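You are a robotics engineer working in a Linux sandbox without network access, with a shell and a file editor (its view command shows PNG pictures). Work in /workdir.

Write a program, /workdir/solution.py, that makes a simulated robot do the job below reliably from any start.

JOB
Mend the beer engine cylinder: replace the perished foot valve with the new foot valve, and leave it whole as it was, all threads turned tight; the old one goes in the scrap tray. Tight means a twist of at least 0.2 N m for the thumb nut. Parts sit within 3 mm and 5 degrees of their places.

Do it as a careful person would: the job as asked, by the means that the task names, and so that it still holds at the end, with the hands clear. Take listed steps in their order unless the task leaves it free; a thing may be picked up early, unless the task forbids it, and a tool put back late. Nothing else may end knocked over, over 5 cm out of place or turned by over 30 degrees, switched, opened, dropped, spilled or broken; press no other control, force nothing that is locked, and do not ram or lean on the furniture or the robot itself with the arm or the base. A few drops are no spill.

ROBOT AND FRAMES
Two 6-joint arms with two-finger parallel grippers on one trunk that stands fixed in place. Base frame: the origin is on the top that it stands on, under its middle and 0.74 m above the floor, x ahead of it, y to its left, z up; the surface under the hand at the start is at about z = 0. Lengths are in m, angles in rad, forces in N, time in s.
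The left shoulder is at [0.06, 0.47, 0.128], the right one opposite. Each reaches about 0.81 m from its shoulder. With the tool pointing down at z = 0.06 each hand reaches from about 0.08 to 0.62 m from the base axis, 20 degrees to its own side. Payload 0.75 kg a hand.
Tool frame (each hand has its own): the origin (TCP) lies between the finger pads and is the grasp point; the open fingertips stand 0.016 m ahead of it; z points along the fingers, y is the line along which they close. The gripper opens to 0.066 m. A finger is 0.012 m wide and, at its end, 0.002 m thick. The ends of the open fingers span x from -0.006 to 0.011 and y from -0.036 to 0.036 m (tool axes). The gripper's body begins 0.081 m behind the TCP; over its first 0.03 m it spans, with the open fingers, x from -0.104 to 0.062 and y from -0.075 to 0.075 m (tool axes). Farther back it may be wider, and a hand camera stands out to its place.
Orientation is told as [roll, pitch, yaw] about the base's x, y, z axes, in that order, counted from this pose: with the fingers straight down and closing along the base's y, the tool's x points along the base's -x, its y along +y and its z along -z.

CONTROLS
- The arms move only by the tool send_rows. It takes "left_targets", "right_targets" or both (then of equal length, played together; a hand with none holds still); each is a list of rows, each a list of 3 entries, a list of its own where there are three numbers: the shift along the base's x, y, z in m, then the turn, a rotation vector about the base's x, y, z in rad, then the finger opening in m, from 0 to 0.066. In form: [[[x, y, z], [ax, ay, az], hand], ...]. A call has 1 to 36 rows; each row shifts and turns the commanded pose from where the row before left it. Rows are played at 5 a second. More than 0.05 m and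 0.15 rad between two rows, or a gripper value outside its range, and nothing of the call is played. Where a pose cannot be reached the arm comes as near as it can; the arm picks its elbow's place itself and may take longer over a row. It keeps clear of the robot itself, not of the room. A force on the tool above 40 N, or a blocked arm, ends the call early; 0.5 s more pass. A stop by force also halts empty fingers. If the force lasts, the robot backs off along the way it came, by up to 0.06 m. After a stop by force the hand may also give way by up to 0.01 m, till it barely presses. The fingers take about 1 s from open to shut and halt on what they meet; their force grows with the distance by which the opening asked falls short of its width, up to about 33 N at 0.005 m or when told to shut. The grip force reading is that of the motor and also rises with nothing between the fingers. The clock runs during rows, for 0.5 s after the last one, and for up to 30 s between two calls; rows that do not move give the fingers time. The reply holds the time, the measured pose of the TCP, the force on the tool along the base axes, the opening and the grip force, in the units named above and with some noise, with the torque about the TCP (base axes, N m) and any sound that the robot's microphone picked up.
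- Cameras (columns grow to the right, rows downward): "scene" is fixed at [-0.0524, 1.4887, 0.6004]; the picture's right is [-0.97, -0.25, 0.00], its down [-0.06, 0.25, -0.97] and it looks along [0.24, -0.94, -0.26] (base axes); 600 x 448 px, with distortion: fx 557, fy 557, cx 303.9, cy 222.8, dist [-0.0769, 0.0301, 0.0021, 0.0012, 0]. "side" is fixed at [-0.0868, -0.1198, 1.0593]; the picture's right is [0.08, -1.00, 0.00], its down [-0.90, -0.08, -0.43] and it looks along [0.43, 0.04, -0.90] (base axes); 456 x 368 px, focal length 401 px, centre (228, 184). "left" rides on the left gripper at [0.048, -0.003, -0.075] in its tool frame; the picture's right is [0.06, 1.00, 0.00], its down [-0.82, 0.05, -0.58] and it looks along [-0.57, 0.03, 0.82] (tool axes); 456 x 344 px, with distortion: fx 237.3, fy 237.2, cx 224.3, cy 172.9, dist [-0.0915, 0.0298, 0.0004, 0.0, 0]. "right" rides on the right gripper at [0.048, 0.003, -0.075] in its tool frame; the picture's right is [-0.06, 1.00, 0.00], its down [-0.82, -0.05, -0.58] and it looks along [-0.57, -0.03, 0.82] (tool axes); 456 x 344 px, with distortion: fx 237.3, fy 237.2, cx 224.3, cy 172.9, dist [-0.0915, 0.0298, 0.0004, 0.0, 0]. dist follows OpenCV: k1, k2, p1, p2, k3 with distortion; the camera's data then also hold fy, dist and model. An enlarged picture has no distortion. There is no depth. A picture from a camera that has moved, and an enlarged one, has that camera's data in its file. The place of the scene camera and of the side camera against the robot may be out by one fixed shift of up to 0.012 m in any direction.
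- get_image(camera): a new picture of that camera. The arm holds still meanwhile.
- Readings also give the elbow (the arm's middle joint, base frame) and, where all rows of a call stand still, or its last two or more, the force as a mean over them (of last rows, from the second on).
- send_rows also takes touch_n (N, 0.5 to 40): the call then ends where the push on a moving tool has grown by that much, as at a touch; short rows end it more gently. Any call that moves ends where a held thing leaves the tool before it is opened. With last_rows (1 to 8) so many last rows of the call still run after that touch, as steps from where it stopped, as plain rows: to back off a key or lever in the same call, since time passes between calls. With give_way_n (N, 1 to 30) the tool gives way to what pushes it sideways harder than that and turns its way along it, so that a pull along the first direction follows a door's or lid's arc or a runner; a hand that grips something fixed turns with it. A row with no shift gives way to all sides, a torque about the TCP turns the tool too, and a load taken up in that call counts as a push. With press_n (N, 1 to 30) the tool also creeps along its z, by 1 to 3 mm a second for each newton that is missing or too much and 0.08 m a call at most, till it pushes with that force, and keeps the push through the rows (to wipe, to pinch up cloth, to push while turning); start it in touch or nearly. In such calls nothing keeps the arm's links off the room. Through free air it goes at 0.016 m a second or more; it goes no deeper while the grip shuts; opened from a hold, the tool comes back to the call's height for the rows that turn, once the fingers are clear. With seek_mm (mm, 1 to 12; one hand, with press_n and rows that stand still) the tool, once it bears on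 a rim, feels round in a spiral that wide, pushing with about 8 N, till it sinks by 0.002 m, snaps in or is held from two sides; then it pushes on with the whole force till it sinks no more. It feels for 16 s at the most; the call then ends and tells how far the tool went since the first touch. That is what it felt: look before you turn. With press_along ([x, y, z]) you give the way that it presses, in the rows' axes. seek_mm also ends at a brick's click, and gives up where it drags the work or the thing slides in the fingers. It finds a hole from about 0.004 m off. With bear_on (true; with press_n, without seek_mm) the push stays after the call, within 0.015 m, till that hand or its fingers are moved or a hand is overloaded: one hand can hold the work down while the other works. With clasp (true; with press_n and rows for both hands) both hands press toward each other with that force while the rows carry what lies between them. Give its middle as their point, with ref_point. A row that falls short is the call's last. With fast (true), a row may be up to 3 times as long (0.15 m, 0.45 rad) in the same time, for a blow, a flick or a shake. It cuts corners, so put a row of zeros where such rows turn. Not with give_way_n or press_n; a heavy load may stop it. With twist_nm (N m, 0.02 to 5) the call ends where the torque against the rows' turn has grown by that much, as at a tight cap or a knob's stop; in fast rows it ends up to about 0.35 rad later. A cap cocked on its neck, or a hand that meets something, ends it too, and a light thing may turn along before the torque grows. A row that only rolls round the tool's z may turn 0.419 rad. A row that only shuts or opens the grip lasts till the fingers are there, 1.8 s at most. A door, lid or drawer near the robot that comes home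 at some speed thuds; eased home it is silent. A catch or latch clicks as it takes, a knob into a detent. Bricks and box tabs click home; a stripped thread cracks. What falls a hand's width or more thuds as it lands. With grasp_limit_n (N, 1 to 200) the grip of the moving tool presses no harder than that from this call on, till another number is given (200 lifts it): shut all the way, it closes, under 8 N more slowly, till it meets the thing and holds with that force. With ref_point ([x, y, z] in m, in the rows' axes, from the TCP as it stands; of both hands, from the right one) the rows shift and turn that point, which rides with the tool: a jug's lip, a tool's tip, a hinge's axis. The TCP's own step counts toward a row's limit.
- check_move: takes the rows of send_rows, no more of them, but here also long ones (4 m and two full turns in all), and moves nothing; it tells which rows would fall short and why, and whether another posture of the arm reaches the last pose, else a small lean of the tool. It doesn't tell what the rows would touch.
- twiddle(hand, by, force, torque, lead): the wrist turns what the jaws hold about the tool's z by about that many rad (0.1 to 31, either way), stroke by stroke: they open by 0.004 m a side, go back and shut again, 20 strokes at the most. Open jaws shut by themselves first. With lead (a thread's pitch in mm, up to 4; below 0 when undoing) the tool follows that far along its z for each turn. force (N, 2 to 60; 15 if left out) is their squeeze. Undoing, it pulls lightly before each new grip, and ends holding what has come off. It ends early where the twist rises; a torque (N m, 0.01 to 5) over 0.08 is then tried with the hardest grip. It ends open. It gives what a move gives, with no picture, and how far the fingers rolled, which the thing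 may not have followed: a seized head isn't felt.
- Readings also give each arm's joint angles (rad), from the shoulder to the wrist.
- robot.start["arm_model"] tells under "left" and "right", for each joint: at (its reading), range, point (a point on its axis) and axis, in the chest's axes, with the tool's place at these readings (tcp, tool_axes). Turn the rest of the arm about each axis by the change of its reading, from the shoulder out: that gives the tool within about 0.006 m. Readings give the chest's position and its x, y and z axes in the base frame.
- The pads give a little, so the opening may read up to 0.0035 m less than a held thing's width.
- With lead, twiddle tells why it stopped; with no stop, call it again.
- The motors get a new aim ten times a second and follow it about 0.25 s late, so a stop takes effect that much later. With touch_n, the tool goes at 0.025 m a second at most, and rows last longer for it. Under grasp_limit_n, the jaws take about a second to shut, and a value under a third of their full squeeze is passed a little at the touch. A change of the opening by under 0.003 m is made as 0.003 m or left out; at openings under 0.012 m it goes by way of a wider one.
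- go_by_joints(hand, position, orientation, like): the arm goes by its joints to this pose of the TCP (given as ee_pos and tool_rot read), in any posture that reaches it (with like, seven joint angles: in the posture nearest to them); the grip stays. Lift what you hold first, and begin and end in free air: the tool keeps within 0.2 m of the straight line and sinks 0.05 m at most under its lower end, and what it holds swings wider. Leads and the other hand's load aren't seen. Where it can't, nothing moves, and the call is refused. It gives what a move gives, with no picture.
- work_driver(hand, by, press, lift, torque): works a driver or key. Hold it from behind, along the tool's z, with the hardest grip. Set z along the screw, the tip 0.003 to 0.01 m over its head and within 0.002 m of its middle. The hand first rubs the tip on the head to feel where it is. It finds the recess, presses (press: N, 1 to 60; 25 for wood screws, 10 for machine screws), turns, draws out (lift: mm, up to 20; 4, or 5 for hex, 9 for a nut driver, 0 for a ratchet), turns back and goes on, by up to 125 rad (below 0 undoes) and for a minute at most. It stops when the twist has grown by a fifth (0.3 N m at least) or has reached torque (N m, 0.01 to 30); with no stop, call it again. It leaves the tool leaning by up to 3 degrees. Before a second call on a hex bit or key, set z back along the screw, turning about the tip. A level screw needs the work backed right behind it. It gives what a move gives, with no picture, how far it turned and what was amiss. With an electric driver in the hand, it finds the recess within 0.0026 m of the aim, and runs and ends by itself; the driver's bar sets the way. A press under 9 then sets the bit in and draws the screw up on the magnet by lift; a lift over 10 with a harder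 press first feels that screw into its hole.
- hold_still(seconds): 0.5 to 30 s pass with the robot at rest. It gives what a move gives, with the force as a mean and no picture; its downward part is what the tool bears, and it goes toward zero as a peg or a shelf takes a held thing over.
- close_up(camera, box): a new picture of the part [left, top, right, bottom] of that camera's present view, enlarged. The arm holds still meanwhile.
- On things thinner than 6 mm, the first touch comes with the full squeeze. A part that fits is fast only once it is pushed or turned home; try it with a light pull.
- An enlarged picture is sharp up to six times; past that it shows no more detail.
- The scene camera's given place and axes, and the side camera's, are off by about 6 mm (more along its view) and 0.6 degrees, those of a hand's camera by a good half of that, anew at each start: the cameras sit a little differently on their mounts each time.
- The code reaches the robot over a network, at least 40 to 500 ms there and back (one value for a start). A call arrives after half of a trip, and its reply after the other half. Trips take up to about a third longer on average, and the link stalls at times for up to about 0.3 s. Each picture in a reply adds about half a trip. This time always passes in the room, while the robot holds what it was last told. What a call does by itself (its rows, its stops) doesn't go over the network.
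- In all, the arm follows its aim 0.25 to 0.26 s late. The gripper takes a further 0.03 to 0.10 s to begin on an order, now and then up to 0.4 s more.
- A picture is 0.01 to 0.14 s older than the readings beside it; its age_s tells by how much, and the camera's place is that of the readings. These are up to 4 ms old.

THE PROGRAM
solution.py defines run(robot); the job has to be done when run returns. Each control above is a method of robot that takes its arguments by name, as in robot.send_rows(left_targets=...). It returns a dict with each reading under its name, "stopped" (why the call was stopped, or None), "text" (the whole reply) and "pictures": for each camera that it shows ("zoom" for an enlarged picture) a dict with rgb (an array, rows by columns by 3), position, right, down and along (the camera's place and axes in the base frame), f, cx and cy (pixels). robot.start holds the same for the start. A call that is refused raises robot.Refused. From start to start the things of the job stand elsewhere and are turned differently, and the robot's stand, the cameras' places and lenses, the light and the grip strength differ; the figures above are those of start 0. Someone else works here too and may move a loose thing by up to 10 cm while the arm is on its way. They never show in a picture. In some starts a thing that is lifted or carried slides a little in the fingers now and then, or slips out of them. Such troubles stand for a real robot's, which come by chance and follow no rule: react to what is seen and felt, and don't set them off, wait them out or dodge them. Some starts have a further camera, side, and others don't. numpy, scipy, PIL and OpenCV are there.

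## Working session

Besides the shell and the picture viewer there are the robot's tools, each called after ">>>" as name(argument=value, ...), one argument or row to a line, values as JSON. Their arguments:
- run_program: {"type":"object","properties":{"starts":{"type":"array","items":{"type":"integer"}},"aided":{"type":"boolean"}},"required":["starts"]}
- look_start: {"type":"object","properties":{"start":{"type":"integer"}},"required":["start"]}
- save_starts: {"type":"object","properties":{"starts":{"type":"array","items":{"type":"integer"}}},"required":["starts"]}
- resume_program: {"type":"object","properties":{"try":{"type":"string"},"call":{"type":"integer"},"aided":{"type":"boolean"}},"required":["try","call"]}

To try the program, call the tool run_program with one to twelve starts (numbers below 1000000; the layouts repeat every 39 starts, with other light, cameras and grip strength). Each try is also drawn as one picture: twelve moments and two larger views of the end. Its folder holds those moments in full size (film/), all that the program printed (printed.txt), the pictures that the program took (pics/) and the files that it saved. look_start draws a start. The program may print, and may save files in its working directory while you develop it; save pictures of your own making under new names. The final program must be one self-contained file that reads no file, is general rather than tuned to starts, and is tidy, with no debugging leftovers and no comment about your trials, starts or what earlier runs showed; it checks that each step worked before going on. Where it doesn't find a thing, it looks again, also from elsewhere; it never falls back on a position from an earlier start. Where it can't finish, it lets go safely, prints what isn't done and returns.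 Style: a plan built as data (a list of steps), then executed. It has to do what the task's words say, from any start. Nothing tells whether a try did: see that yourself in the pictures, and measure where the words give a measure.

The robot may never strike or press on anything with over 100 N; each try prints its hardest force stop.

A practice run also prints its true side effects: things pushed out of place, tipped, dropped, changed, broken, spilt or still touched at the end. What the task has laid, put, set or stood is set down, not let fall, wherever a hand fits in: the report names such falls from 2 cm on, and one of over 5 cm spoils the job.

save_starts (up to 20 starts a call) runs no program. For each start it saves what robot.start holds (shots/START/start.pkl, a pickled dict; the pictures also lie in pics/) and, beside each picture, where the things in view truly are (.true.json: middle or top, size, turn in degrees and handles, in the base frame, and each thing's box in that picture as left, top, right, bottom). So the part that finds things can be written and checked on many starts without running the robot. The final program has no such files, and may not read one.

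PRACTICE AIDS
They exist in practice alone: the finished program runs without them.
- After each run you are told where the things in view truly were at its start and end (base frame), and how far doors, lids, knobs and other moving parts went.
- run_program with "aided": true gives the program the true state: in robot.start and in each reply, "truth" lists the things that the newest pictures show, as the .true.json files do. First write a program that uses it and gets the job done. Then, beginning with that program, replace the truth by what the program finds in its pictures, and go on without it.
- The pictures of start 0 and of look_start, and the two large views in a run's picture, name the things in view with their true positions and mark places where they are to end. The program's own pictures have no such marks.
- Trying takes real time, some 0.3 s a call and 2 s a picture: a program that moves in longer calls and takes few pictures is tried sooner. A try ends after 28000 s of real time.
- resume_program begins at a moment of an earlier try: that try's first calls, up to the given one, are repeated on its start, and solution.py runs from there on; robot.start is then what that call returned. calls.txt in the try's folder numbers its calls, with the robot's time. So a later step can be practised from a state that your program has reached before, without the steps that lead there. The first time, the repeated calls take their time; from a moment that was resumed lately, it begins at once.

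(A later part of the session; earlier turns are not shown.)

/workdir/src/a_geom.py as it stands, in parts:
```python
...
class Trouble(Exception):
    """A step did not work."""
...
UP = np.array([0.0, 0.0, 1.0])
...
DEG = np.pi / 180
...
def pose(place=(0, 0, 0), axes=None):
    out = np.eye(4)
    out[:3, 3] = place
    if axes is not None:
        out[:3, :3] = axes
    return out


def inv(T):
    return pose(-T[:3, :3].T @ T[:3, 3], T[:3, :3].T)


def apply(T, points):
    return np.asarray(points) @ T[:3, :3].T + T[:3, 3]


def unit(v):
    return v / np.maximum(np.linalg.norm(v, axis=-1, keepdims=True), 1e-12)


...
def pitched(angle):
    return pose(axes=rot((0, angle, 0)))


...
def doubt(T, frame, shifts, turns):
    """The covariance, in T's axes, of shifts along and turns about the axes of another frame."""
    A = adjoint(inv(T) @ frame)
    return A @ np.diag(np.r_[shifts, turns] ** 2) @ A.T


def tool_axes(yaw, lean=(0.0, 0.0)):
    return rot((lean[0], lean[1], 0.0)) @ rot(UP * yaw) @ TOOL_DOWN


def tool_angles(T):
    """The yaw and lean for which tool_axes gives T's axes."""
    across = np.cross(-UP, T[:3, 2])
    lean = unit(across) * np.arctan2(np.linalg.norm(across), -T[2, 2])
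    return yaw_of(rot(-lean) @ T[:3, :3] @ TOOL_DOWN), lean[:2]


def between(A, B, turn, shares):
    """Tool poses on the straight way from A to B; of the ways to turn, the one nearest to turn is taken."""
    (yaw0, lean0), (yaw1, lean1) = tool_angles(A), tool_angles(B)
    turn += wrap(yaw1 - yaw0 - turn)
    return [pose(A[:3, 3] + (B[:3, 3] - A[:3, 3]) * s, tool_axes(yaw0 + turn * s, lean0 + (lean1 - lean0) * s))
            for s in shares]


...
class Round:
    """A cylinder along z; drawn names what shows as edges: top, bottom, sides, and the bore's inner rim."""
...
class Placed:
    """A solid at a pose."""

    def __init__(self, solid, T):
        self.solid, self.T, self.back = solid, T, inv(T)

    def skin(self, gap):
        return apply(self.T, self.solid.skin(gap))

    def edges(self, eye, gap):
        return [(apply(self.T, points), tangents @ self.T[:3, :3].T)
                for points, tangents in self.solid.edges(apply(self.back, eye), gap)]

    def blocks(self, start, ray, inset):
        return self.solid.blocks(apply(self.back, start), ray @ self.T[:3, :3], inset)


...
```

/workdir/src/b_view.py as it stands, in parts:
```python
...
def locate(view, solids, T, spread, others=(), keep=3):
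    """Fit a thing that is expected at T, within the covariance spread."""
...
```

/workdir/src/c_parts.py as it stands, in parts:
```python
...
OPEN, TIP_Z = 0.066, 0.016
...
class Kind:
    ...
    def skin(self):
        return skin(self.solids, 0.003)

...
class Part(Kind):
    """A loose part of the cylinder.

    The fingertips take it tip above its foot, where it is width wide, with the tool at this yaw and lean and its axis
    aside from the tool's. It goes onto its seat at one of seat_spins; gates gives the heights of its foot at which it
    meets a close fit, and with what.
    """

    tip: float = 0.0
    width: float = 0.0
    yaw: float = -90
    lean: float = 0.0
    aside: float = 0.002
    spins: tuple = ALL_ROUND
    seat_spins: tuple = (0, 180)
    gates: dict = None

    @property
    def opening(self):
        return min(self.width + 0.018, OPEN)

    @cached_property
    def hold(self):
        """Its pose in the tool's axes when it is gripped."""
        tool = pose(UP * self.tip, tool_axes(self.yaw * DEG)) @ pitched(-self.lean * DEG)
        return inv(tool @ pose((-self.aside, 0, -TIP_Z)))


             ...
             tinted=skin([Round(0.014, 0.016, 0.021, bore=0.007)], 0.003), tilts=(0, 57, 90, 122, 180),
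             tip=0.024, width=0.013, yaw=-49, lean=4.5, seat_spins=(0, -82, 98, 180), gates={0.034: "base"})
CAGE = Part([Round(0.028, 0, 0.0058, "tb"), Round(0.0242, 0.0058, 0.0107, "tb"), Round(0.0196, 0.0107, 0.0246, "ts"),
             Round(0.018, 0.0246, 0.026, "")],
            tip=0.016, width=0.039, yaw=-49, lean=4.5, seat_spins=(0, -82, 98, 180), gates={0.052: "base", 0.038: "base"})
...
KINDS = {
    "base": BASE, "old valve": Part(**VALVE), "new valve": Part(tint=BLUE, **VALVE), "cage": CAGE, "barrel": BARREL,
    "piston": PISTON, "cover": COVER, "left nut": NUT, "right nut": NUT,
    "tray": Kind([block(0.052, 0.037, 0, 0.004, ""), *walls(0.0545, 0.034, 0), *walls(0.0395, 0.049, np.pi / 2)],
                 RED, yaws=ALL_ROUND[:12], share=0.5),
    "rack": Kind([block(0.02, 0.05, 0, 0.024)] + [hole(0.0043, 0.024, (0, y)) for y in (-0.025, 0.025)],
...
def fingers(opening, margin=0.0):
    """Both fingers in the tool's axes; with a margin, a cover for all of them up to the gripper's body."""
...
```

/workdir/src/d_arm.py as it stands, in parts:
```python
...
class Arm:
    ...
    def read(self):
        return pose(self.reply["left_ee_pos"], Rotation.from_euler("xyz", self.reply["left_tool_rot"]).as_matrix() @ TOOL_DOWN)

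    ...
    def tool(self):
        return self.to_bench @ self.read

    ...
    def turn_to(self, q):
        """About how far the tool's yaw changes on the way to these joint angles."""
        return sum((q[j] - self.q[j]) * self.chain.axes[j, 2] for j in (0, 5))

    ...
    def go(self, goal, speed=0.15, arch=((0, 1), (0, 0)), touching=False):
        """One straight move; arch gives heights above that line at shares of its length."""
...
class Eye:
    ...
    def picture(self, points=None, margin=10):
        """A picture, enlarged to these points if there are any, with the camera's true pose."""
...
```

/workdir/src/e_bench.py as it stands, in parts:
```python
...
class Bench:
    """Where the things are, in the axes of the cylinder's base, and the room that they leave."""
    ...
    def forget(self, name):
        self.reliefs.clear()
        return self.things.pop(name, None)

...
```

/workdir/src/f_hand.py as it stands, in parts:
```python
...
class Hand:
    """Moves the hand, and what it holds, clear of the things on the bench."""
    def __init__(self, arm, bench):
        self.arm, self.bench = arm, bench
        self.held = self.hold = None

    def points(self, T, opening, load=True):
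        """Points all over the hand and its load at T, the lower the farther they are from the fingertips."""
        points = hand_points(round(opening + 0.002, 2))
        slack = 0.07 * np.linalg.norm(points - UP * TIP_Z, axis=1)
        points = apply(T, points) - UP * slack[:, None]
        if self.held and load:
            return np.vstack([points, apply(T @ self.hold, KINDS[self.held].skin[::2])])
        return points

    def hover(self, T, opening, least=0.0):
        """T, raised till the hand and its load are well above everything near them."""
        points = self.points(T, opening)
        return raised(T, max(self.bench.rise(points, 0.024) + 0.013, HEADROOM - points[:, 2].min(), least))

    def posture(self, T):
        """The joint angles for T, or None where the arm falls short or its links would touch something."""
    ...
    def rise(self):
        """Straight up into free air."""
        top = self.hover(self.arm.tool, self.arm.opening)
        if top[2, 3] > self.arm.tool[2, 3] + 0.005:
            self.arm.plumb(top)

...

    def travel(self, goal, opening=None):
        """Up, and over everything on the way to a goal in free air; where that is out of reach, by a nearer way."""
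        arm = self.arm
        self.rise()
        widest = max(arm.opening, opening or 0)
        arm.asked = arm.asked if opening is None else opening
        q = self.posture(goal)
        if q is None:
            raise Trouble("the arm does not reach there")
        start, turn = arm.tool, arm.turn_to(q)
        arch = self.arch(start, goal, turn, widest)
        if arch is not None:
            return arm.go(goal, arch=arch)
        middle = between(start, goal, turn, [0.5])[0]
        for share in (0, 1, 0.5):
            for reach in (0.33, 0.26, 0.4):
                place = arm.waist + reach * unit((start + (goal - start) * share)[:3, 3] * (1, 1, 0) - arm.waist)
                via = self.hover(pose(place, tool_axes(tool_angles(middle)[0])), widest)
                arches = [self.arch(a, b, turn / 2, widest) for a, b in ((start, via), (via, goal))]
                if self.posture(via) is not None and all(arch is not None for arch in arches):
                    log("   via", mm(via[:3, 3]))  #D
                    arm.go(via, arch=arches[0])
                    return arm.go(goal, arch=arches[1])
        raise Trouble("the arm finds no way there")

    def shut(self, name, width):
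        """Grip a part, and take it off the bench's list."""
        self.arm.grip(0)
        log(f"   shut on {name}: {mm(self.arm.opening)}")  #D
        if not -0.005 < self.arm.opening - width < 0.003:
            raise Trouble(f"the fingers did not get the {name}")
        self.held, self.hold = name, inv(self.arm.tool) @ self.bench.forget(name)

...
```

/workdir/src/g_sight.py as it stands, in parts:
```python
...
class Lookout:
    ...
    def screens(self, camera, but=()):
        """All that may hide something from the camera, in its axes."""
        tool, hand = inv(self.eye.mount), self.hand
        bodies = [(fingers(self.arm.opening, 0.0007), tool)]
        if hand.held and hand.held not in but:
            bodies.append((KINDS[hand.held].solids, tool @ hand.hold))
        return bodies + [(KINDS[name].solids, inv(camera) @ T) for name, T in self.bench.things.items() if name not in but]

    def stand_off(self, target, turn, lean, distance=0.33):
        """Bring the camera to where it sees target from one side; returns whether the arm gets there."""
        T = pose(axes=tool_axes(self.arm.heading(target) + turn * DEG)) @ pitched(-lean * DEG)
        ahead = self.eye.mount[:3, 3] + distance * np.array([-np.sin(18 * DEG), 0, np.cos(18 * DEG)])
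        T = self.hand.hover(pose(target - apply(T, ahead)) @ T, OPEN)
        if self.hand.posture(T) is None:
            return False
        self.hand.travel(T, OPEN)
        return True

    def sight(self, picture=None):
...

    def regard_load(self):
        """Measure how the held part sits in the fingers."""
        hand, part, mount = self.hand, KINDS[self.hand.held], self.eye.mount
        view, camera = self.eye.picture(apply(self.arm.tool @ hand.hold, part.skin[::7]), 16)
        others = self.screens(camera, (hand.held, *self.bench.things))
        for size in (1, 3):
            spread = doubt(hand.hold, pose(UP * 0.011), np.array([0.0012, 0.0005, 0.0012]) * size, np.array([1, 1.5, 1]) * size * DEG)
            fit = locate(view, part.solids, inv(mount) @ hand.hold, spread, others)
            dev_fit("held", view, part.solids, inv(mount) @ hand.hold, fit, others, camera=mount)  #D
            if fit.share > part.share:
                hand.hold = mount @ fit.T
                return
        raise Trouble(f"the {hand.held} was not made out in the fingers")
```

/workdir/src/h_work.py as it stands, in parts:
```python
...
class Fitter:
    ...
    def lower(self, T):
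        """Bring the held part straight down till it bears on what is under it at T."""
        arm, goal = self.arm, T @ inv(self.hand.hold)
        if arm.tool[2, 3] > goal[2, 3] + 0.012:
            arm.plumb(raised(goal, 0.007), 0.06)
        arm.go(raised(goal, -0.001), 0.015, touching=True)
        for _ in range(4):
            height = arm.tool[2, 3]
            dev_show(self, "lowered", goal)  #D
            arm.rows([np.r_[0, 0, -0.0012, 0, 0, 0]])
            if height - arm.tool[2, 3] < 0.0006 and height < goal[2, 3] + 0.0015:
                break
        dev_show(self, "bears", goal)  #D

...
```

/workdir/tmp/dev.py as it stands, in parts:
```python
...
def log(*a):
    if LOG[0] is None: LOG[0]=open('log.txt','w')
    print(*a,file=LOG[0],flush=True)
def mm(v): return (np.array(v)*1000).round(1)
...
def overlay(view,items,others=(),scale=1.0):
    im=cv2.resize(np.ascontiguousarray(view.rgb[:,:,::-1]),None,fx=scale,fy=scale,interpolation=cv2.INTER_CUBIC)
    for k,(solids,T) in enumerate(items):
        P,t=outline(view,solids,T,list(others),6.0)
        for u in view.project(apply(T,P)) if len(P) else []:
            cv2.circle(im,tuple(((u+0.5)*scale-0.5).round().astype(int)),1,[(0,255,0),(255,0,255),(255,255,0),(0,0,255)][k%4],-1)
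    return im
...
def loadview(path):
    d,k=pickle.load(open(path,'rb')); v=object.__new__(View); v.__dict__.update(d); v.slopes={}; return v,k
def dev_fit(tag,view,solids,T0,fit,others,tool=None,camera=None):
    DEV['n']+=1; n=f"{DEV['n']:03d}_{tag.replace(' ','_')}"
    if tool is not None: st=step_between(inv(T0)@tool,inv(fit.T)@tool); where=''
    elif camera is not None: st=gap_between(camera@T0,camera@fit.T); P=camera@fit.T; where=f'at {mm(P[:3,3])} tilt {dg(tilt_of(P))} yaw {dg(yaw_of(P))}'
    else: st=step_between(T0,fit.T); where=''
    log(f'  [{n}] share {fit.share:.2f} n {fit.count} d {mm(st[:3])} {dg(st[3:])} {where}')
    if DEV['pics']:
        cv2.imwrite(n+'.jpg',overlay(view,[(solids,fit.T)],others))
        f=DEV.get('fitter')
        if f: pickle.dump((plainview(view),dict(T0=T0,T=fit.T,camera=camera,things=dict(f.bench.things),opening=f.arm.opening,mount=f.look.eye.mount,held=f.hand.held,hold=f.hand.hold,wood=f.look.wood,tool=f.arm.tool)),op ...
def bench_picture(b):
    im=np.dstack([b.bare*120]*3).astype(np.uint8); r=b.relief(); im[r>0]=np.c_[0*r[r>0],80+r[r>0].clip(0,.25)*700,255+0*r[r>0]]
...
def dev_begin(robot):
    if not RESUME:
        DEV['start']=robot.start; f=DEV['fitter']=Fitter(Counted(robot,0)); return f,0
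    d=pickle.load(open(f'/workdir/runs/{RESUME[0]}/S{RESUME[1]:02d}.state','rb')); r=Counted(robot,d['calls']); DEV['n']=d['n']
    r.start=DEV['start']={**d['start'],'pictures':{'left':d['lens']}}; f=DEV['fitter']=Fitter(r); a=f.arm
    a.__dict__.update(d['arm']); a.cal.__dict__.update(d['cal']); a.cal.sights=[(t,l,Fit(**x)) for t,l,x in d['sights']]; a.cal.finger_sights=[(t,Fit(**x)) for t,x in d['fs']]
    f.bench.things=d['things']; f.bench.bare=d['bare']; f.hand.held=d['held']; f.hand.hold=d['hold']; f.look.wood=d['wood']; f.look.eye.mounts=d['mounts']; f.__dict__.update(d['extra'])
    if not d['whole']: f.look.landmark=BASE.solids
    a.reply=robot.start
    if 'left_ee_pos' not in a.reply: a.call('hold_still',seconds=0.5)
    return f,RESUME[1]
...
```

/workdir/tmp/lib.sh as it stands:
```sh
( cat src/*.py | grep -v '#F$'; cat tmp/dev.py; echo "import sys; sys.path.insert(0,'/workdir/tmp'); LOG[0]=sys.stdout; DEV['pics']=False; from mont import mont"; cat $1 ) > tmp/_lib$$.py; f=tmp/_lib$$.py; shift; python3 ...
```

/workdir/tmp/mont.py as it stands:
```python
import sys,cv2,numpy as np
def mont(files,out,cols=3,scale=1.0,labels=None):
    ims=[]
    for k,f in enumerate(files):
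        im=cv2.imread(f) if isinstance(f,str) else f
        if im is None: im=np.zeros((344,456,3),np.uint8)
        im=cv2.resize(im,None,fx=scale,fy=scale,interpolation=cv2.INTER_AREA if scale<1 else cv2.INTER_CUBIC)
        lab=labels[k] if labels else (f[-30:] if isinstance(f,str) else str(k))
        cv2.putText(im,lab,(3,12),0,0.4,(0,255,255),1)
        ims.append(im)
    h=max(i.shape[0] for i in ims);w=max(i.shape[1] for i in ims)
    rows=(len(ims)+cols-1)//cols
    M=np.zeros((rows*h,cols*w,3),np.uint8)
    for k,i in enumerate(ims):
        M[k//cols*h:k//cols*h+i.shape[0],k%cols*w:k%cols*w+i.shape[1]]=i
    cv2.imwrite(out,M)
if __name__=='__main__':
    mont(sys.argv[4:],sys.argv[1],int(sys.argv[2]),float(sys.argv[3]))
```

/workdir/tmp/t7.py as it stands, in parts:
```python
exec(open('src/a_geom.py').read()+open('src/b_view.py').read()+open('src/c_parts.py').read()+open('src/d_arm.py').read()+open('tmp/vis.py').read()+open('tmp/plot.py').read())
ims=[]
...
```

>>> resume_program(
  try="022_start0",
  call=23,
)

```text
start 0: the program ran to its end; ended at 442 s after 287 calls; force stops 0; side effects: old valve is still touched; picture: runs/023_start0/film.png
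truly, at the start (base frame, m): foot valve middle [0.47, 0.219, 0.017], turned 52.0 degrees; steel barrel middle [0.3, 0.162, 0.097], turned -94.0 degrees; piston middle [0.3, 0.161, 0.136], turned -94.0 degrees; top cover middle [0.3, 0.162, 0.165], turned -94.0 degrees; thumb nut middle [0.304, 0.211, 0.172], turned -94.0 degrees; thumb nut middle [0.296, 0.112, 0.172], turned -94.0 degrees; scrap tray top [0.414, 0.114, 0.004], turned 49.0 degrees; tasting glass middle [0.285, -0.645, 0.035], turned 86.0 degrees; tasting glass middle [0.373, -0.652, 0.035], turned 86.0 degrees; tasting glass middle [0.197, -0.638, 0.035], turned 86.0 degrees; valve spindle middle [0.344, -0.243, 0.043], turned 86.0 degrees; coil spring middle [0.286, -0.239, 0.037], turned 86.0 degrees; leaflet middle [0.577, -0.382, 0.133], turned -94.0 degrees; red miniature middle [0.365, -0.736, 0.053], turned -94.0 degrees; scrap tray middle [0.414, 0.114, 0.013], turned 49.0 degrees; sealing ring middle [0.29, -0.181, 0.033], turned 86.0 degrees
truly, at the end (base frame, m): foot valve middle [0.47, 0.219, 0.017], turned 52.0 degrees; valve cage middle [0.203, 0.223, 0.013], turned -110.0 degrees; steel barrel middle [0.406, 0.449, 0.058], turned -34.0 degrees; piston middle [0.071, 0.122, 0.076], turned -79.0 degrees; top cover middle [0.341, 0.365, 0.016], turned -49.0 degrees; thumb nut middle [0.16, 0.172, 0.007], turned 101.0 degrees; thumb nut middle [0.159, 0.069, 0.007], turned 88.0 degrees; perished foot valve middle [0.413, 0.114, 0.059], turned -71.0 degrees; scrap tray top [0.414, 0.114, 0.004], turned 49.0 degrees; scrap tray middle [0.414, 0.114, 0.013], turned 49.0 degrees; leaflet middle [0.603, 0.084, 0.133], turned -96.0 degrees; measure badge middle [0.348, -0.187, 0.022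], turned -94.0 degrees; sealing ring middle [0.29, -0.181, 0.033], turned 86.0 degrees; tasting glass middle [0.285, -0.645, 0.035], turned 86.0 degrees; tasting glass middle [0.373, -0.652, 0.035], turned 86.0 degrees; tasting glass middle [0.197, -0.638, 0.035], turned 86.0 degrees
Trouble while trying to put the perished valve in the scrap tray: the old valve was not made out in the fingers
Trouble while trying to put the perished valve in the scrap tray: the old valve was not made out in the fingers
Trouble while trying to put the perished valve in the scrap tray: the old valve was not made out in the fingers
Trouble while trying to put the perished valve in the scrap tray: the old valve was not made out in the fingers
Not done: put the perished valve in the scrap tray; fit the new valve; put back the valve cage; put back the barrel; put back the piston; put back the cover; screw the left nut tight; screw the right nut tight; take the hand clear
```

```bash
cd /workdir && sed -n '/STEP 3/,$p' runs/023_start0/log.txt | grep -v "stroke\|shut on .*nut\|glance" | cut -c1-140; ls runs/023_start0/*held.jpg | tail -12
```

```text
STEP 3 take off the right nut t=162 call 97 cpu 4
  [020_sight] share 0.78 n 137 d [-0.  -0.2 -0. ] [-0.1 -0.   0.1] 
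  [021_right_nut] share 0.56 n 253 d [-0.1 -0.1 -0.5] [1.  0.1 0. ] at [ -0.1 -50.1 164.5] tilt 1.1 yaw 0.0
   choose room 0.028 yaw -21.3 lean [0.8 0.5] at [-132.4 -104.5   20.8]
  [022_held] share 0.61 n 203 d [-0.1 -0.3  0.2] [-0.4  2.9  0. ] at [-0.6  0.  21.1] tilt 177.9 yaw -36.3
   lowered t=279 off [-0.9  0.7 -0.1] [ 0.1 -0.2  0.5] F [-0.1, 2.8, 5.0] Tz 0.0 o 22.7 q5 1.00
   bears t=280 off [-0.9  0.7 -0.1] [ 0.2 -0.2  0.5] F [-0.2, 1.6, 6.1] Tz -0.02 o 22.7 q5 1.00
  [023_right_nut] share 0.59 n 268 d [-0.3  0.3 -0.5] [0.2 1.1 0. ] at [-133.1 -103.    -0.6] tilt 1.1 yaw -164.5
STEP 4 take off the cover t=283 call 174 cpu 6
   choose room 0.028 yaw -90.0 lean [ 0. -0.] at [  0.  -2. 172.]
  [026_sight] share 0.00 n 0 d [0. 0. 0.] [0. 0. 0.] 
  [027_cover] share 0.82 n 276 d [-0.2  0.2  0.3] [-0.2  0.1  0. ] at [ -0.2   0.2 149.3] tilt 0.3 yaw 0.0
   grip at t=297 off [-0.1  0.7 -0. ] [0.1 0.1 0.1] F [0.2, -0.7, 0.8] Tz 0.06 o 65.7 q5 -0.66
   shut on cover: 57.8
   choose room 0.028 yaw -45.2 lean [0.1 0.1] at [ 25.3 202.1  22.1]
  [028_held] share 0.87 n 285 d [-0.2 -0.4  0.1] [-0.   0.1  0.1] at [ 2.  -0.  22.1] tilt 179.9 yaw 89.8
   lowered t=309 off [1.2 1.4 0.8] [-0.  -0.   0.2] F [-2.1, 0.2, 12.3] Tz -0.02 o 57.8 q5 -0.42
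   bears t=310 off [1.2 1.4 0.8] [-0.  -0.   0.2] F [-1.9, 0.1, 14.5] Tz -0.04 o 57.8 q5 -0.42
  [029_cover] share 0.89 n 301 d [-0.  -0.2  0.1] [-0.2 -0.2 -0. ] at [ 25.1 205.3   1. ] tilt 0.3 yaw 45.2
STEP 5 take out the piston t=313 call 200 cpu 8
   choose room 0.028 yaw -90.0 lean [ 0. -0.] at [  0.  -2. 198.]
  [032_sight] share 0.83 n 158 d [ 0.2 -0.2  0.3] [-0.   0.  -0.1] 
  [033_piston] share 0.82 n 115 d [-0.2  0.2 -0.6] [ 1.2 -0.5 -0. ] at [-0.2  0.2 59.4] tilt 1.3 yaw -0.0
   grip at t=328 off [ 0.2 -0.7 -0.5] [ 0.  -0.1 -0.1] F [2.4, -3.5, 0.7] Tz -0.04 o 27.9 q5 -0.64
   shut on piston: 9.0
   choose room 0.028 yaw -75.1 lean [ 0.  -0.1] at [-223.1  -58.4  137.5]
  [034_held] share 0.78 n 206 d [ 1.   0.6 -0.6] [-0.2  0.4  0. ] at [  3.5   0.1 137. ] tilt 179.6 yaw 89.9
   lowered t=339 off [-0.2  0.2 -0.7] [-0.2  0.1  0.3] F [-0.1, 0.0, 3.4] Tz 0.03 o 9.0 q5 0.23
   bears t=340 off [-0.2 -0.3 -0.8] [-0.3  0.   0.3] F [0.5, 0.2, 4.4] Tz 0.04 o 9.0 q5 0.23
  [035_piston] share 0.73 n 263 d [-0.6  0.9 -0.2] [ 0.5 -0.   0. ] at [-224.9  -56.    -1. ] tilt 0.2 yaw 15.3
STEP 6 take off the barrel t=343 call 228 cpu 10
   choose room 0.028 yaw -90.0 lean [ 0. -0.] at [  0.  -2. 152.]
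  [039_sight] share 0.81 n 159 d [0.1 0.1 0.1] [-0.1 -0.  -0. ] 
  [040_barrel] share 0.68 n 248 d [-0.1  0.7 -0.8] [ 0.1 -0.1 -0. ] at [-0.1  0.7 39.2] tilt 0.1 yaw -0.0
   grip at t=363 off [-0.3 -0.5 -0.9] [-0.1 -0.  -0. ] F [0.6, -0.8, 0.5] Tz -0.03 o 65.9 q5 -0.66
   shut on barrel: 55.6
   choose room 0.028 yaw -30.0 lean [ 0.1 -0. ] at [ 85.8 290.9 110.7]
  [041_held] share 0.75 n 211 d [-0.1  0.4 -0.3] [-0.3 -0.1 -0. ] at [  2.    0.2 110.4] tilt 179.8 yaw 90.0
   lowered t=377 off [-0.1  2.9  0.2] [-0.   0.2  0.6] F [-0.6, 0.0, 1.5] Tz 0.05 o 55.6 q5 -0.46
   bears t=378 off [-0.1  2.9  0.1] [-0.1  0.2  0.5] F [-2.5, 0.5, 6.5] Tz 0.01 o 55.6 q5 -0.46
  [042_barrel] share 0.58 n 242 d [-0.2 -0.3  0.3] [ 0.  -0.2 -0. ] at [ 83.3 294.4   0.4] tilt 0.1 yaw 60.5
STEP 7 take out the valve cage t=380 call 254 cpu 12
   choose room 0.028 yaw -49.0 lean [-3.4 -3. ] at [ 0.5 -0.6 66.1]
  [046_sight] share 0.77 n 473 d [-0.  -0.2  0.4] [-0.  -0.1 -0. ] 
  [047_cage] share 0.68 n 474 d [-1.3  1.   0.3] [ 0.  -0.3  0. ] at [-1.3  1.  34.3] tilt 0.3 yaw 0.0
   grip at t=397 off [-0.2 -0.6 -1.4] [ 0.1 -0.2 -0.3] F [2.9, -3.1, 1.8] Tz -0.18 o 56.7 q5 0.06
   shut on cage: 37.6
   choose room 0.028 yaw -64.4 lean [-3.9 -2.3] at [-104.    59.1   30.5]
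  [048_held] share 0.53 n 380 d [-0.5  0.4  1.8] [-1.3 -0.4  0.1] at [ 2.7  0.5 32.1] tilt 175.8 yaw 130.6
   lowered t=410 off [ 2.  -2.2  3.3] [-0.5 -0.4  0.1] F [0.3, 3.5, 17.1] Tz -0.01 o 37.6 q5 -0.12
   lowered t=411 off [ 2.3 -2.7  3.1] [-0.7 -0.5  0.1] F [-1.8, 5.0, 23.4] Tz -0.03 o 37.6 q5 -0.12
   lowered t=412 off [ 2.6 -3.9  2.9] [-1.  -0.6  0. ] F [0.2, 5.6, 22.0] Tz 0.09 o 37.6 q5 -0.12
   lowered t=412 off [ 2.7 -4.3  2.8] [-1.1 -0.7 -0.2] F [-1.8, 5.8, 25.1] Tz 0.04 o 37.6 q5 -0.13
   bears t=413 off [ 3.2 -5.1  2.6] [-1.3 -0.7 -0.1] F [-2.2, 6.3, 24.8] Tz 0.01 o 37.6 q5 -0.13
  [049_cage] share 0.65 n 510 d [-0.5 -0.2 -1.9] [ 1.5  0.8 -0. ] at [-101.1   54.3    0.7] tilt 0.2 yaw -15.1
STEP 8 put the perished valve in the scrap tray t=416 call 286 cpu 14
  [050_tray] share 0.79 n 281 d [ 4.3  7.6 -2. ] [ 0.3  0.5 -0. ] at [116.7 -39.9  -3.1] tilt 1.2 yaw 53.6
   choose room 0.028 yaw -49.0 lean [-3.4 -3. ] at [ 0.5 -0.6 58.1]
  [051_sight] share 0.80 n 405 d [-0.4 -0.  -0.2] [0.  0.1 0. ] 
  [052_old_valve] share 0.83 n 248 d [ 0.  -0.1  0.3] [ 0. -0. -0.] at [ 0.  -0.1 18.3] tilt 0.1 yaw -0.0
   grip at t=429 off [ 0.4 -0.3 -1.4] [-0.3  0.   0.1] F [0.2, -0.2, 1.2] Tz 0.04 o 30.4 q5 0.05
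   shut on old valve: 9.7
   choose room 0.02 yaw -30.1 lean [-2.4 -4.2] at [118.5 -39.7  39.4]
  [053_held] share 0.32 n 229 d [-1.6  0.4  0.7] [ 0.9 -0.5  0. ] at [ 3.1 -0.6 39. ] tilt 175.6 yaw 131.2
  [054_held] share 0.34 n 241 d [-0.4 -2.6 -2.2] [ 4.5 -1.6 -0.5] at [ 4.2 -3.6 36. ] tilt 174.5 yaw 130.9
TROUBLE the old valve was not made out in the fingers t 437.6 call 304 at [117.8 -37.   83.8] ['scrap:1468', 'set_down:1405', 'regard_load:1
   choose room 0.02 yaw -30.1 lean [-2.4 -4.2] at [118.5 -39.7  39.4]
  [055_held] share 0.34 n 228 d [-1.5  0.4  0.8] [ 0.9 -0.1  0. ] at [ 3.2 -0.7 39. ] tilt 175.2 yaw 131.1
  [056_held] share 0.32 n 236 d [-0.6 -2.6 -1.4] [ 4.9 -0.9 -0.5] at [ 4.1 -3.6 36.9] tilt 173.7 yaw 130.9
TROUBLE the old valve was not made out in the fingers t 439.0 call 306 at [118.5 -40.6  82.7] ['scrap:1468', 'set_down:1405', 'regard_load:1
   choose room 0.02 yaw -30.1 lean [-2.4 -4.2] at [118.5 -39.7  39.4]
  [057_held] share 0.34 n 227 d [-2.1  1.7  1. ] [-1.1 -1.3  0.3] at [ 2.5  0.7 39.2] tilt 176.4 yaw 131.3
  [058_held] share 0.37 n 224 d [-1.8  5.1  1.1] [-7.  -0.3  0.8] at [ 2.9  4.  39.4] tilt 171.7 yaw 131.8
TROUBLE the old valve was not made out in the fingers t 440.4 call 308 at [119.5 -40.3  82.5] ['scrap:1468', 'set_down:1405', 'regard_load:1
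   choose room 0.02 yaw -30.1 lean [-2.4 -4.2] at [118.5 -39.7  39.4]
  [059_held] share 0.32 n 228 d [-1.5  0.3  0.7] [ 0.8 -0.2  0. ] at [ 3.2 -0.7 39. ] tilt 175.3 yaw 131.1
  [060_held] share 0.34 n 227 d [-1.4 -0.4  0.9] [ 2.4  0.2 -0.1] at [ 3.2 -1.4 39.2] tilt 174.4 yaw 131.1
TROUBLE the old valve was not made out in the fingers t 441.8 call 310 at [117.3 -38.9  79.8] ['scrap:1468', 'set_down:1405', 'regard_load:1
runs/023_start0/028_held.jpg
runs/023_start0/034_held.jpg
runs/023_start0/041_held.jpg
runs/023_start0/048_held.jpg
runs/023_start0/053_held.jpg
runs/023_start0/054_held.jpg
runs/023_start0/055_held.jpg
runs/023_start0/056_held.jpg
runs/023_start0/057_held.jpg
runs/023_start0/058_held.jpg
runs/023_start0/059_held.jpg
runs/023_start0/060_held.jpg
```

```bash
cd /workdir/runs/023_start0 && python3 ../../tmp/mont.py ../../tmp/m.png 3 1.1 022_held.jpg 026_sight.jpg 034_held.jpg 041_held.jpg 047_cage.jpg 048_held.jpg 051_sight.jpg 052_old_valve.jpg 053_held.jpg
```

```text
(no output)
```

View /workdir/tmp/m.png

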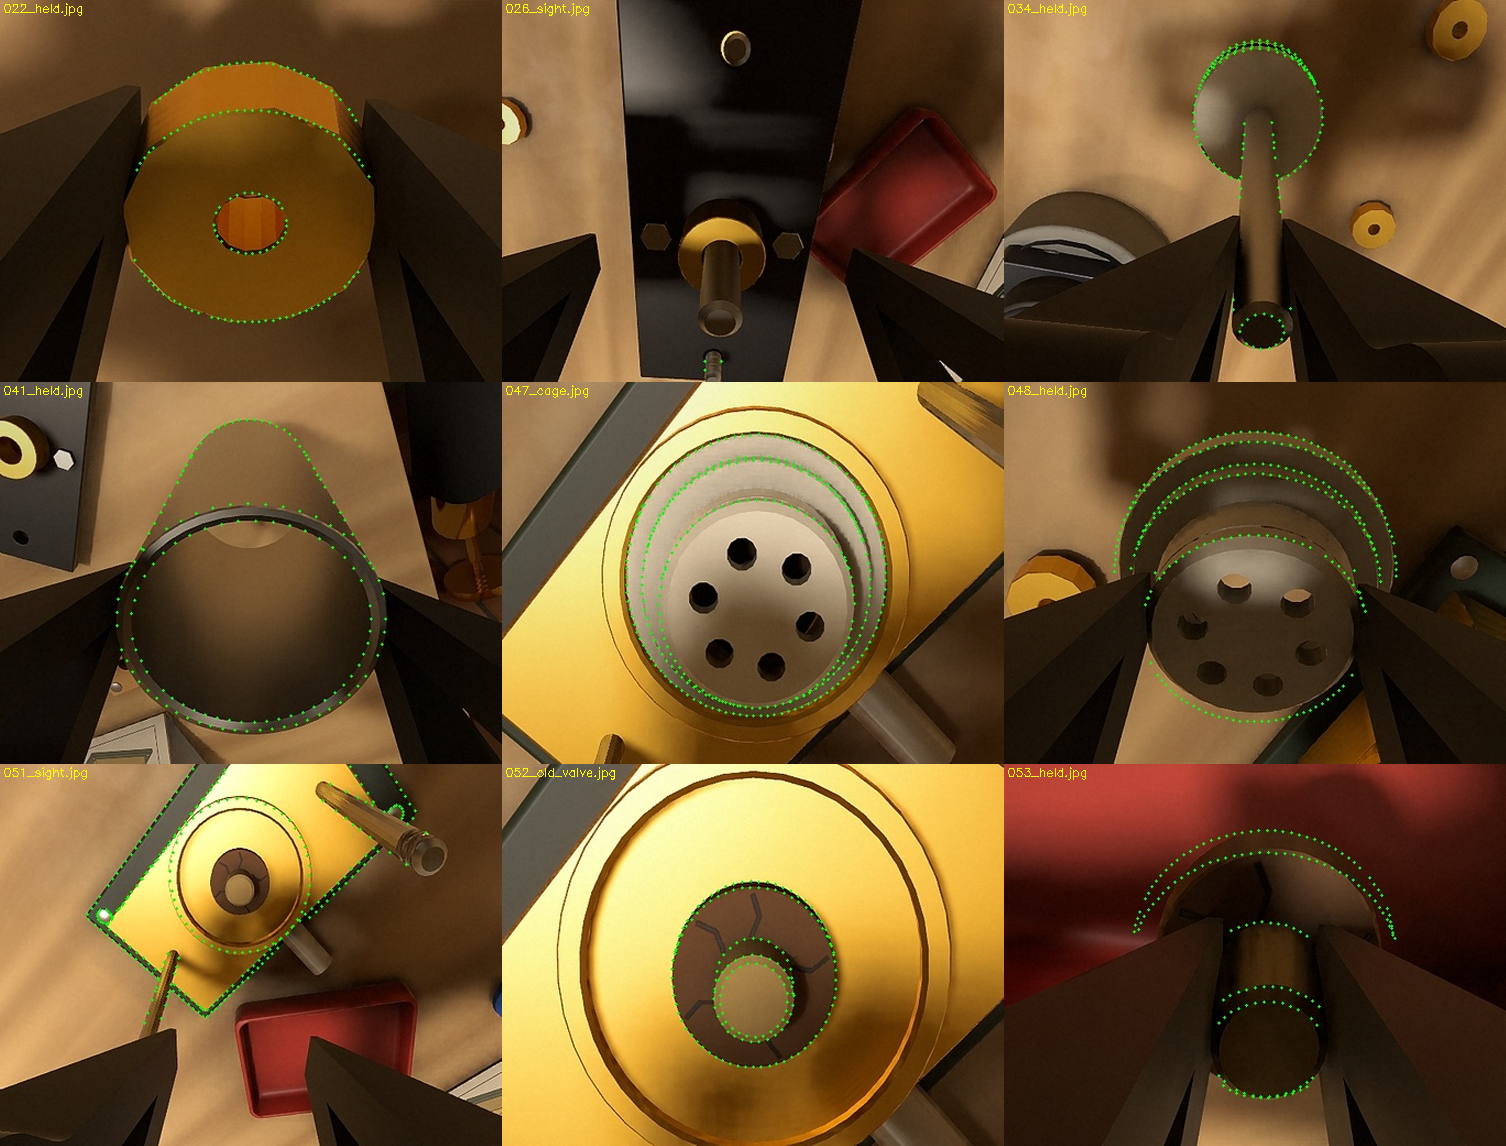

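```bash
cd /workdir && cat > tmp/t20.py <<'E'
ims=[]
def enh(v):
    g=(v.rgb/np.percentile(v.rgb,98)).clip(0,1)**0.55*255; w=object.__new__(View); w.__dict__.update(v.__dict__); w.rgb=g.astype(np.uint8); return w
for f,n,key in(('048_held','cage','T0'),('049_cage','cage','T'),('053_held','old valve','T0'),('057_held','old valve','T0')):
    v,e=loadview(f'runs/023_start0/{f}.pkl'); o=[(fingers(e['opening'],0.0007),inv(e['mount']))]
    ims.append(overlay(enh(v),[(KINDS[n].solids,e[key])],o,1.7))
mont(ims,'tmp/m.png',2,1)
E
sh tmp/lib.sh tmp/t20.py; cat tmp/mA.txt | cut -c1-200
```

```text
21 ok t=632 {}
22 ok t=590 {}
23 ok t=598 {}
24 ok t=593 {}
25 ok t=2547 {'d the things/UNREACH': -1000, 'the left nut/UNREACH': -1000, 'he right nut/UNREACH': -1000, 'ff the cover/UNREACH': -1000, 't the piston/UNREACH': -1000, 'f the barrel/UNREACH': -1000, 
26 ok t=588 {}
27 ok t=585 {}
28 ok t=592 {}
29 ok t=582 {}
30 ok t=580 {}
31 ok t=584 {}
32 ok t=589 {}
33 ok t=591 {}
34 ok t=589 {}
35 ok t=590 {}
36 ok t=586 {}
37 ok t=588 {}
38 FAIL take out the valve cage: the arm finds no way there ['clear_place', '<genexpr>', 'stand_off', 'travel'] t=240 {}
```

View /workdir/tmp/m.png

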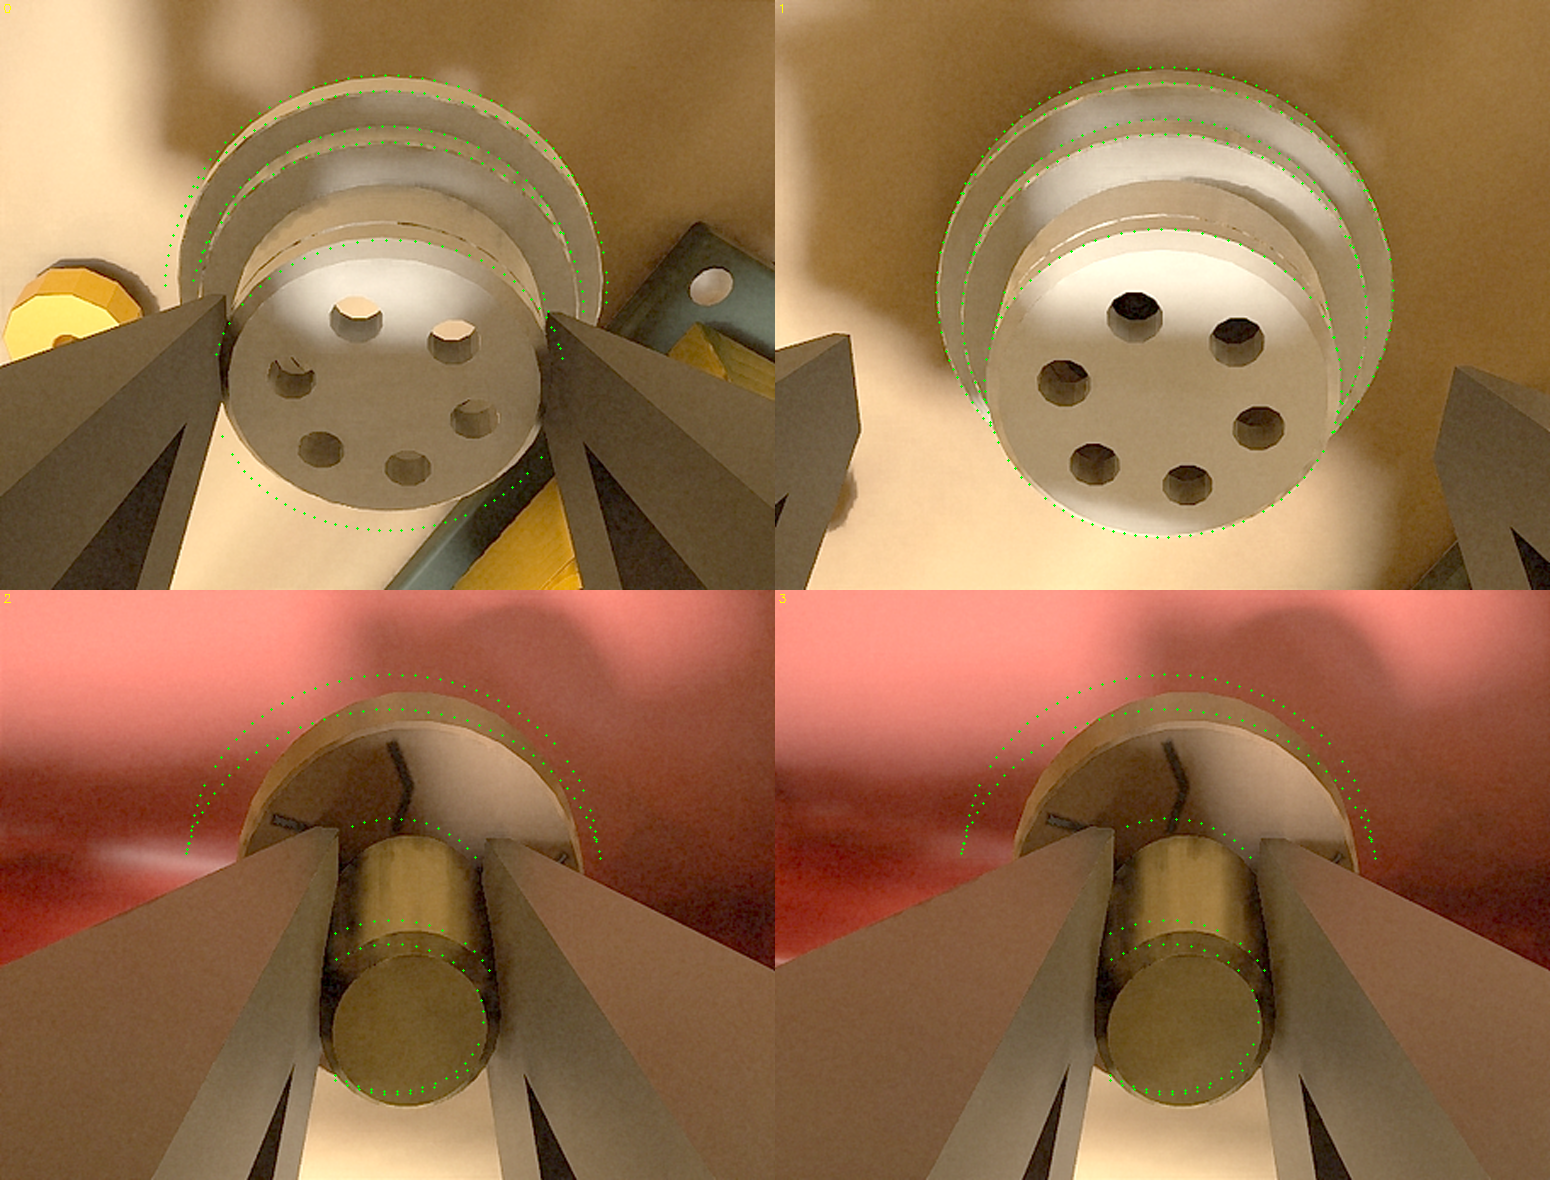

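```bash
cd /workdir && python3 - <<'E'
p='src/a_geom.py'; s=open(p).read()
s=s.replace('''    """A solid at a pose."""

    def __init__(self, solid, T):
        self.solid, self.T, self.back = solid, T, inv(T)''','''    """A solid at a pose, which may also squash it."""

    def __init__(self, solid, T):
        self.solid, self.T, self.back = solid, T, np.linalg.inv(T)''')
s=s.replace("ray @ self.T[:3, :3], inset)","ray @ self.back[:3, :3].T, inset)")
open(p,'w').write(s)
p='src/c_parts.py'; s=open(p).read()
s=s.replace('''Round(0.0196, 0.0107, 0.0246, "ts"),
             Round(0.018, 0.0246, 0.026, "")],''','''Round(0.0196, 0.0107, 0.0246),
             Round(0.018, 0.0246, 0.026, "t")],''')
s=s.replace("    gates: dict = None\n","    gates: dict = None\n    soft: bool = False\n")
s=s.replace('''seat_spins=(0, -82, 98, 180), gates={0.034: "base"})''','''seat_spins=(0, -82, 98, 180), gates={0.034: "base"}, soft=True)''')
open(p,'w').write(s)
p='src/f_hand.py'; s=open(p).read()
s=s.replace("        self.held = self.hold = None\n","        self.held = self.hold = self.width = None\n")
s=s.replace("        self.held, self.hold = name, inv(self.arm.tool) @ self.bench.forget(name)","        self.held, self.hold, self.width = name, inv(self.arm.tool) @ self.bench.forget(name), width")
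s=s.replace('''    def points(self, T''','''    @property
    def load(self):
        """The held part's solids, as the fingers squash them."""
        part, way = KINDS[self.held], self.hold[1, :3]
        squash = pose(axes=np.eye(3) - np.outer(way, way) * max(1 - (self.arm.opening + 0.001) / self.width, 0))
        return [Placed(solid, squash) for solid in part.solids] if part.soft else part.solids

    def points(self, T''')
a=s.index('    def travel'); b=s.index('    def shut')
s=s[:a]+'''    def route(self, goal, opening):
        """Legs over everything on the way to a goal in free air; where that is out of reach, by a nearer way."""
        arm, q = self.arm, self.posture(goal)
        if q is None:
            return None
        start, turn = arm.tool, arm.turn_to(q)
        arch = self.arch(start, goal, turn, opening)
        if arch is not None:
            return [(goal, arch)]
        yaw = tool_angles(between(start, goal, turn, [0.5])[0])[0]
        for share in (0, 1, 0.5):
            for reach in (0.33, 0.26, 0.4):
                place = arm.waist + reach * unit((start + (goal - start) * share)[:3, 3] * (1, 1, 0) - arm.waist)
                via = self.hover(pose(place, tool_axes(yaw)), opening)
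                legs = [(b, self.arch(a, b, turn / 2, opening)) for a, b in ((start, via), (via, goal))]
                if self.posture(via) is not None and all(arch is not None for _, arch in legs):
                    log("   via", mm(via[:3, 3]))  #D
                    return legs
        return None

    def reach(self, goal, opening=None):
        """Go to a goal in free air, if there is a way; returns whether there is."""
        self.rise()
        legs = self.route(goal, max(self.arm.opening, opening or 0))
        for T, arch in legs or ():
            self.arm.asked = self.arm.asked if opening is None else opening
            self.arm.go(T, arch=arch)
        return legs is not None

    def travel(self, goal, opening=None):
        if not self.reach(goal, opening):
            raise Trouble("the arm finds no way there")

'''+s[b:]
open(p,'w').write(s)
p='src/g_sight.py'; s=open(p).read()
s=s.replace('''        T = self.hand.hover(pose(target - apply(T, ahead)) @ T, OPEN)
        if self.hand.posture(T) is None:
            return False
        self.hand.travel(T, OPEN)
        return True
''','''        return self.hand.reach(self.hand.hover(pose(target - apply(T, ahead)) @ T, OPEN), OPEN)
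''')
s=s.replace("bodies.append((KINDS[hand.held].solids, tool @ hand.hold))","bodies.append((hand.load, tool @ hand.hold))")
a=s.index('    def regard_load')
s=s[:a]+'''    def regard_load(self):
        """Measure how the held part sits in the fingers, in which it may have slid or swung."""
        hand, part, mount = self.hand, KINDS[self.hand.held], self.eye.mount
        view, camera = self.eye.picture(apply(self.arm.tool @ hand.hold, part.skin[::7]), 16)
        others, down = self.screens(camera, (hand.held, *self.bench.things)), -self.arm.tool[2, :3]
        pads, fits = pose(UP * 0.011), []
        for swings in ((0,), (-4, 4, -9, 9, -15, 15)):
            for drop, swing in [(drop, swing) for drop in (0, 0.003, 0.006, 0.009) for swing in swings]:
                guess = pose(down * drop) @ pads @ pitched(swing * DEG) @ inv(pads) @ hand.hold
                spread = doubt(guess, pads, (0.0012, 0.0005, 0.001), np.array([0.6, 1.2, 1]) * DEG)
                fit = locate(view, hand.load, inv(mount) @ guess, spread, others, 1)
                fits.append((fit.share - 5 * drop - 0.003 * abs(swing), len(fits), fit))
            merit, _, fit = max(fits)
            if merit > part.share + 0.1:
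                break
        dev_fit("held", view, hand.load, inv(mount) @ hand.hold, fit, others, camera=mount)  #D
        log("     ", np.round([f[0] for f in fits[:10]], 2))  #D
        if fit.share < part.share:
            raise Trouble(f"the {hand.held} was not made out in the fingers")
        hand.hold = mount @ fit.T


'''
open(p,'w').write(s)
p='src/h_work.py'; s=open(p).read()
s=s.replace("if height - arm.tool[2, 3] < 0.0006 and height < goal[2, 3] + 0.0015:","if height - arm.tool[2, 3] < 0.0005:")
open(p,'w').write(s)
p='tmp/dev.py'; s=open(p).read()
s=s.replace("hold=f.hand.hold,\n","hold=f.hand.hold,width=f.hand.width,\n").replace("f.hand.hold=d['hold'];","f.hand.hold=d['hold']; f.hand.width=d.get('width');")
open(p,'w').write(s)
E
cat > tmp/t21.py <<'E'
import glob,types
ims=[]
for f in sys.argv[1:]:
    v,e=loadview(f); n=e['held']; NS=types.SimpleNamespace
    arm=NS(opening=e['opening'],tool=e['tool']); hand=Hand(arm,Bench()); hand.held,hand.hold,hand.width=n,e['hold'],KINDS[n].width
    look=object.__new__(Lookout); look.hand,look.arm,look.bench=hand,arm,hand.bench; look.eye=NS(mount=e['mount'],picture=lambda *a:(v,e['tool']@e['mount']))
    t=time.time()
    try: look.regard_load()
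    except Trouble as x: print(x)
    print(n,round(time.time()-t,1))
    ims.append(overlay(v,[(hand.load,inv(e['mount'])@hand.hold)],look.screens(np.eye(4),(n,))))
mont([cv2.convertScaleAbs(i,alpha=1.6) for i in ims],'tmp/m.png',3,1.1)
E
sh tmp/lib.sh tmp/t21.py runs/023_start0/0{22,28,34,41,48,53}_held.pkl; export OMP_NUM_THREADS=1; sh tmp/lib.sh tmp/mock.py v 25 2>&1 | grep -m2 -B3 HIT | cut -c1-200
```

```text
  [001_held] share 0.61 n 203 d [-0.1 -0.4  0.2] [-0.3  2.9  0. ] at [-0.6  0.  21.1] tilt 177.9 yaw -36.3
      [0.61 0.54 0.52 0.45]
right nut 0.3
  [002_held] share 0.87 n 285 d [-0.2 -0.4  0.1] [-0.   0.1  0.1] at [ 2.  -0.  22.1] tilt 179.9 yaw 89.9
      [0.87 0.85 0.79 0.77]
cover 0.3
  [003_held] share 0.78 n 206 d [ 1.   0.6 -0.5] [-0.2  0.4  0.1] at [  3.5   0.1 137. ] tilt 179.6 yaw 89.9
      [0.78 0.65 0.58 0.5 ]
piston 0.2
  [004_held] share 0.75 n 211 d [-0.1  0.4 -0.3] [-0.3 -0.1 -0. ] at [  2.    0.2 110.4] tilt 179.8 yaw 89.9
      [0.75 0.73 0.32 0.31]
barrel 0.2
  [005_held] share 0.64 n 529 d [-0.9  0.4  5. ] [-1.6  1.4  0.3] at [ 2.3  0.5 35.4] tilt 174.0 yaw 130.7
      [0.45 0.63 0.61 0.59]
cage 0.3
  [006_held] share 0.49 n 233 d [-0.8  1.3 -1.7] [-0.5 -1.8  1.1] at [ 3.8  0.3 36.6] tilt 176.9 yaw 132.2
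      [0.49 0.45 0.4  0.18 0.49 0.45 0.43 0.37 0.22 0.27]
old valve 2.2
STEP find the things
HIT UNREACH [-101.2  274.8  244.2] [ 11.63    -2.7005   1.9485 -30.3966 -15.067   44.0733] ['sweep', 'stand_off', 'reach', 'go', 'rows', 'call']
STEP stand the new valve upright
STEP take off the left nut
HIT UNREACH [-140.9  123.4  157.2] [111.3099  25.3975   4.3087 -59.6771 -86.6741 113.009 ] ['clear_place', '<genexpr>', 'stand_off', 'reach', 'go', 'rows', 'call']
```

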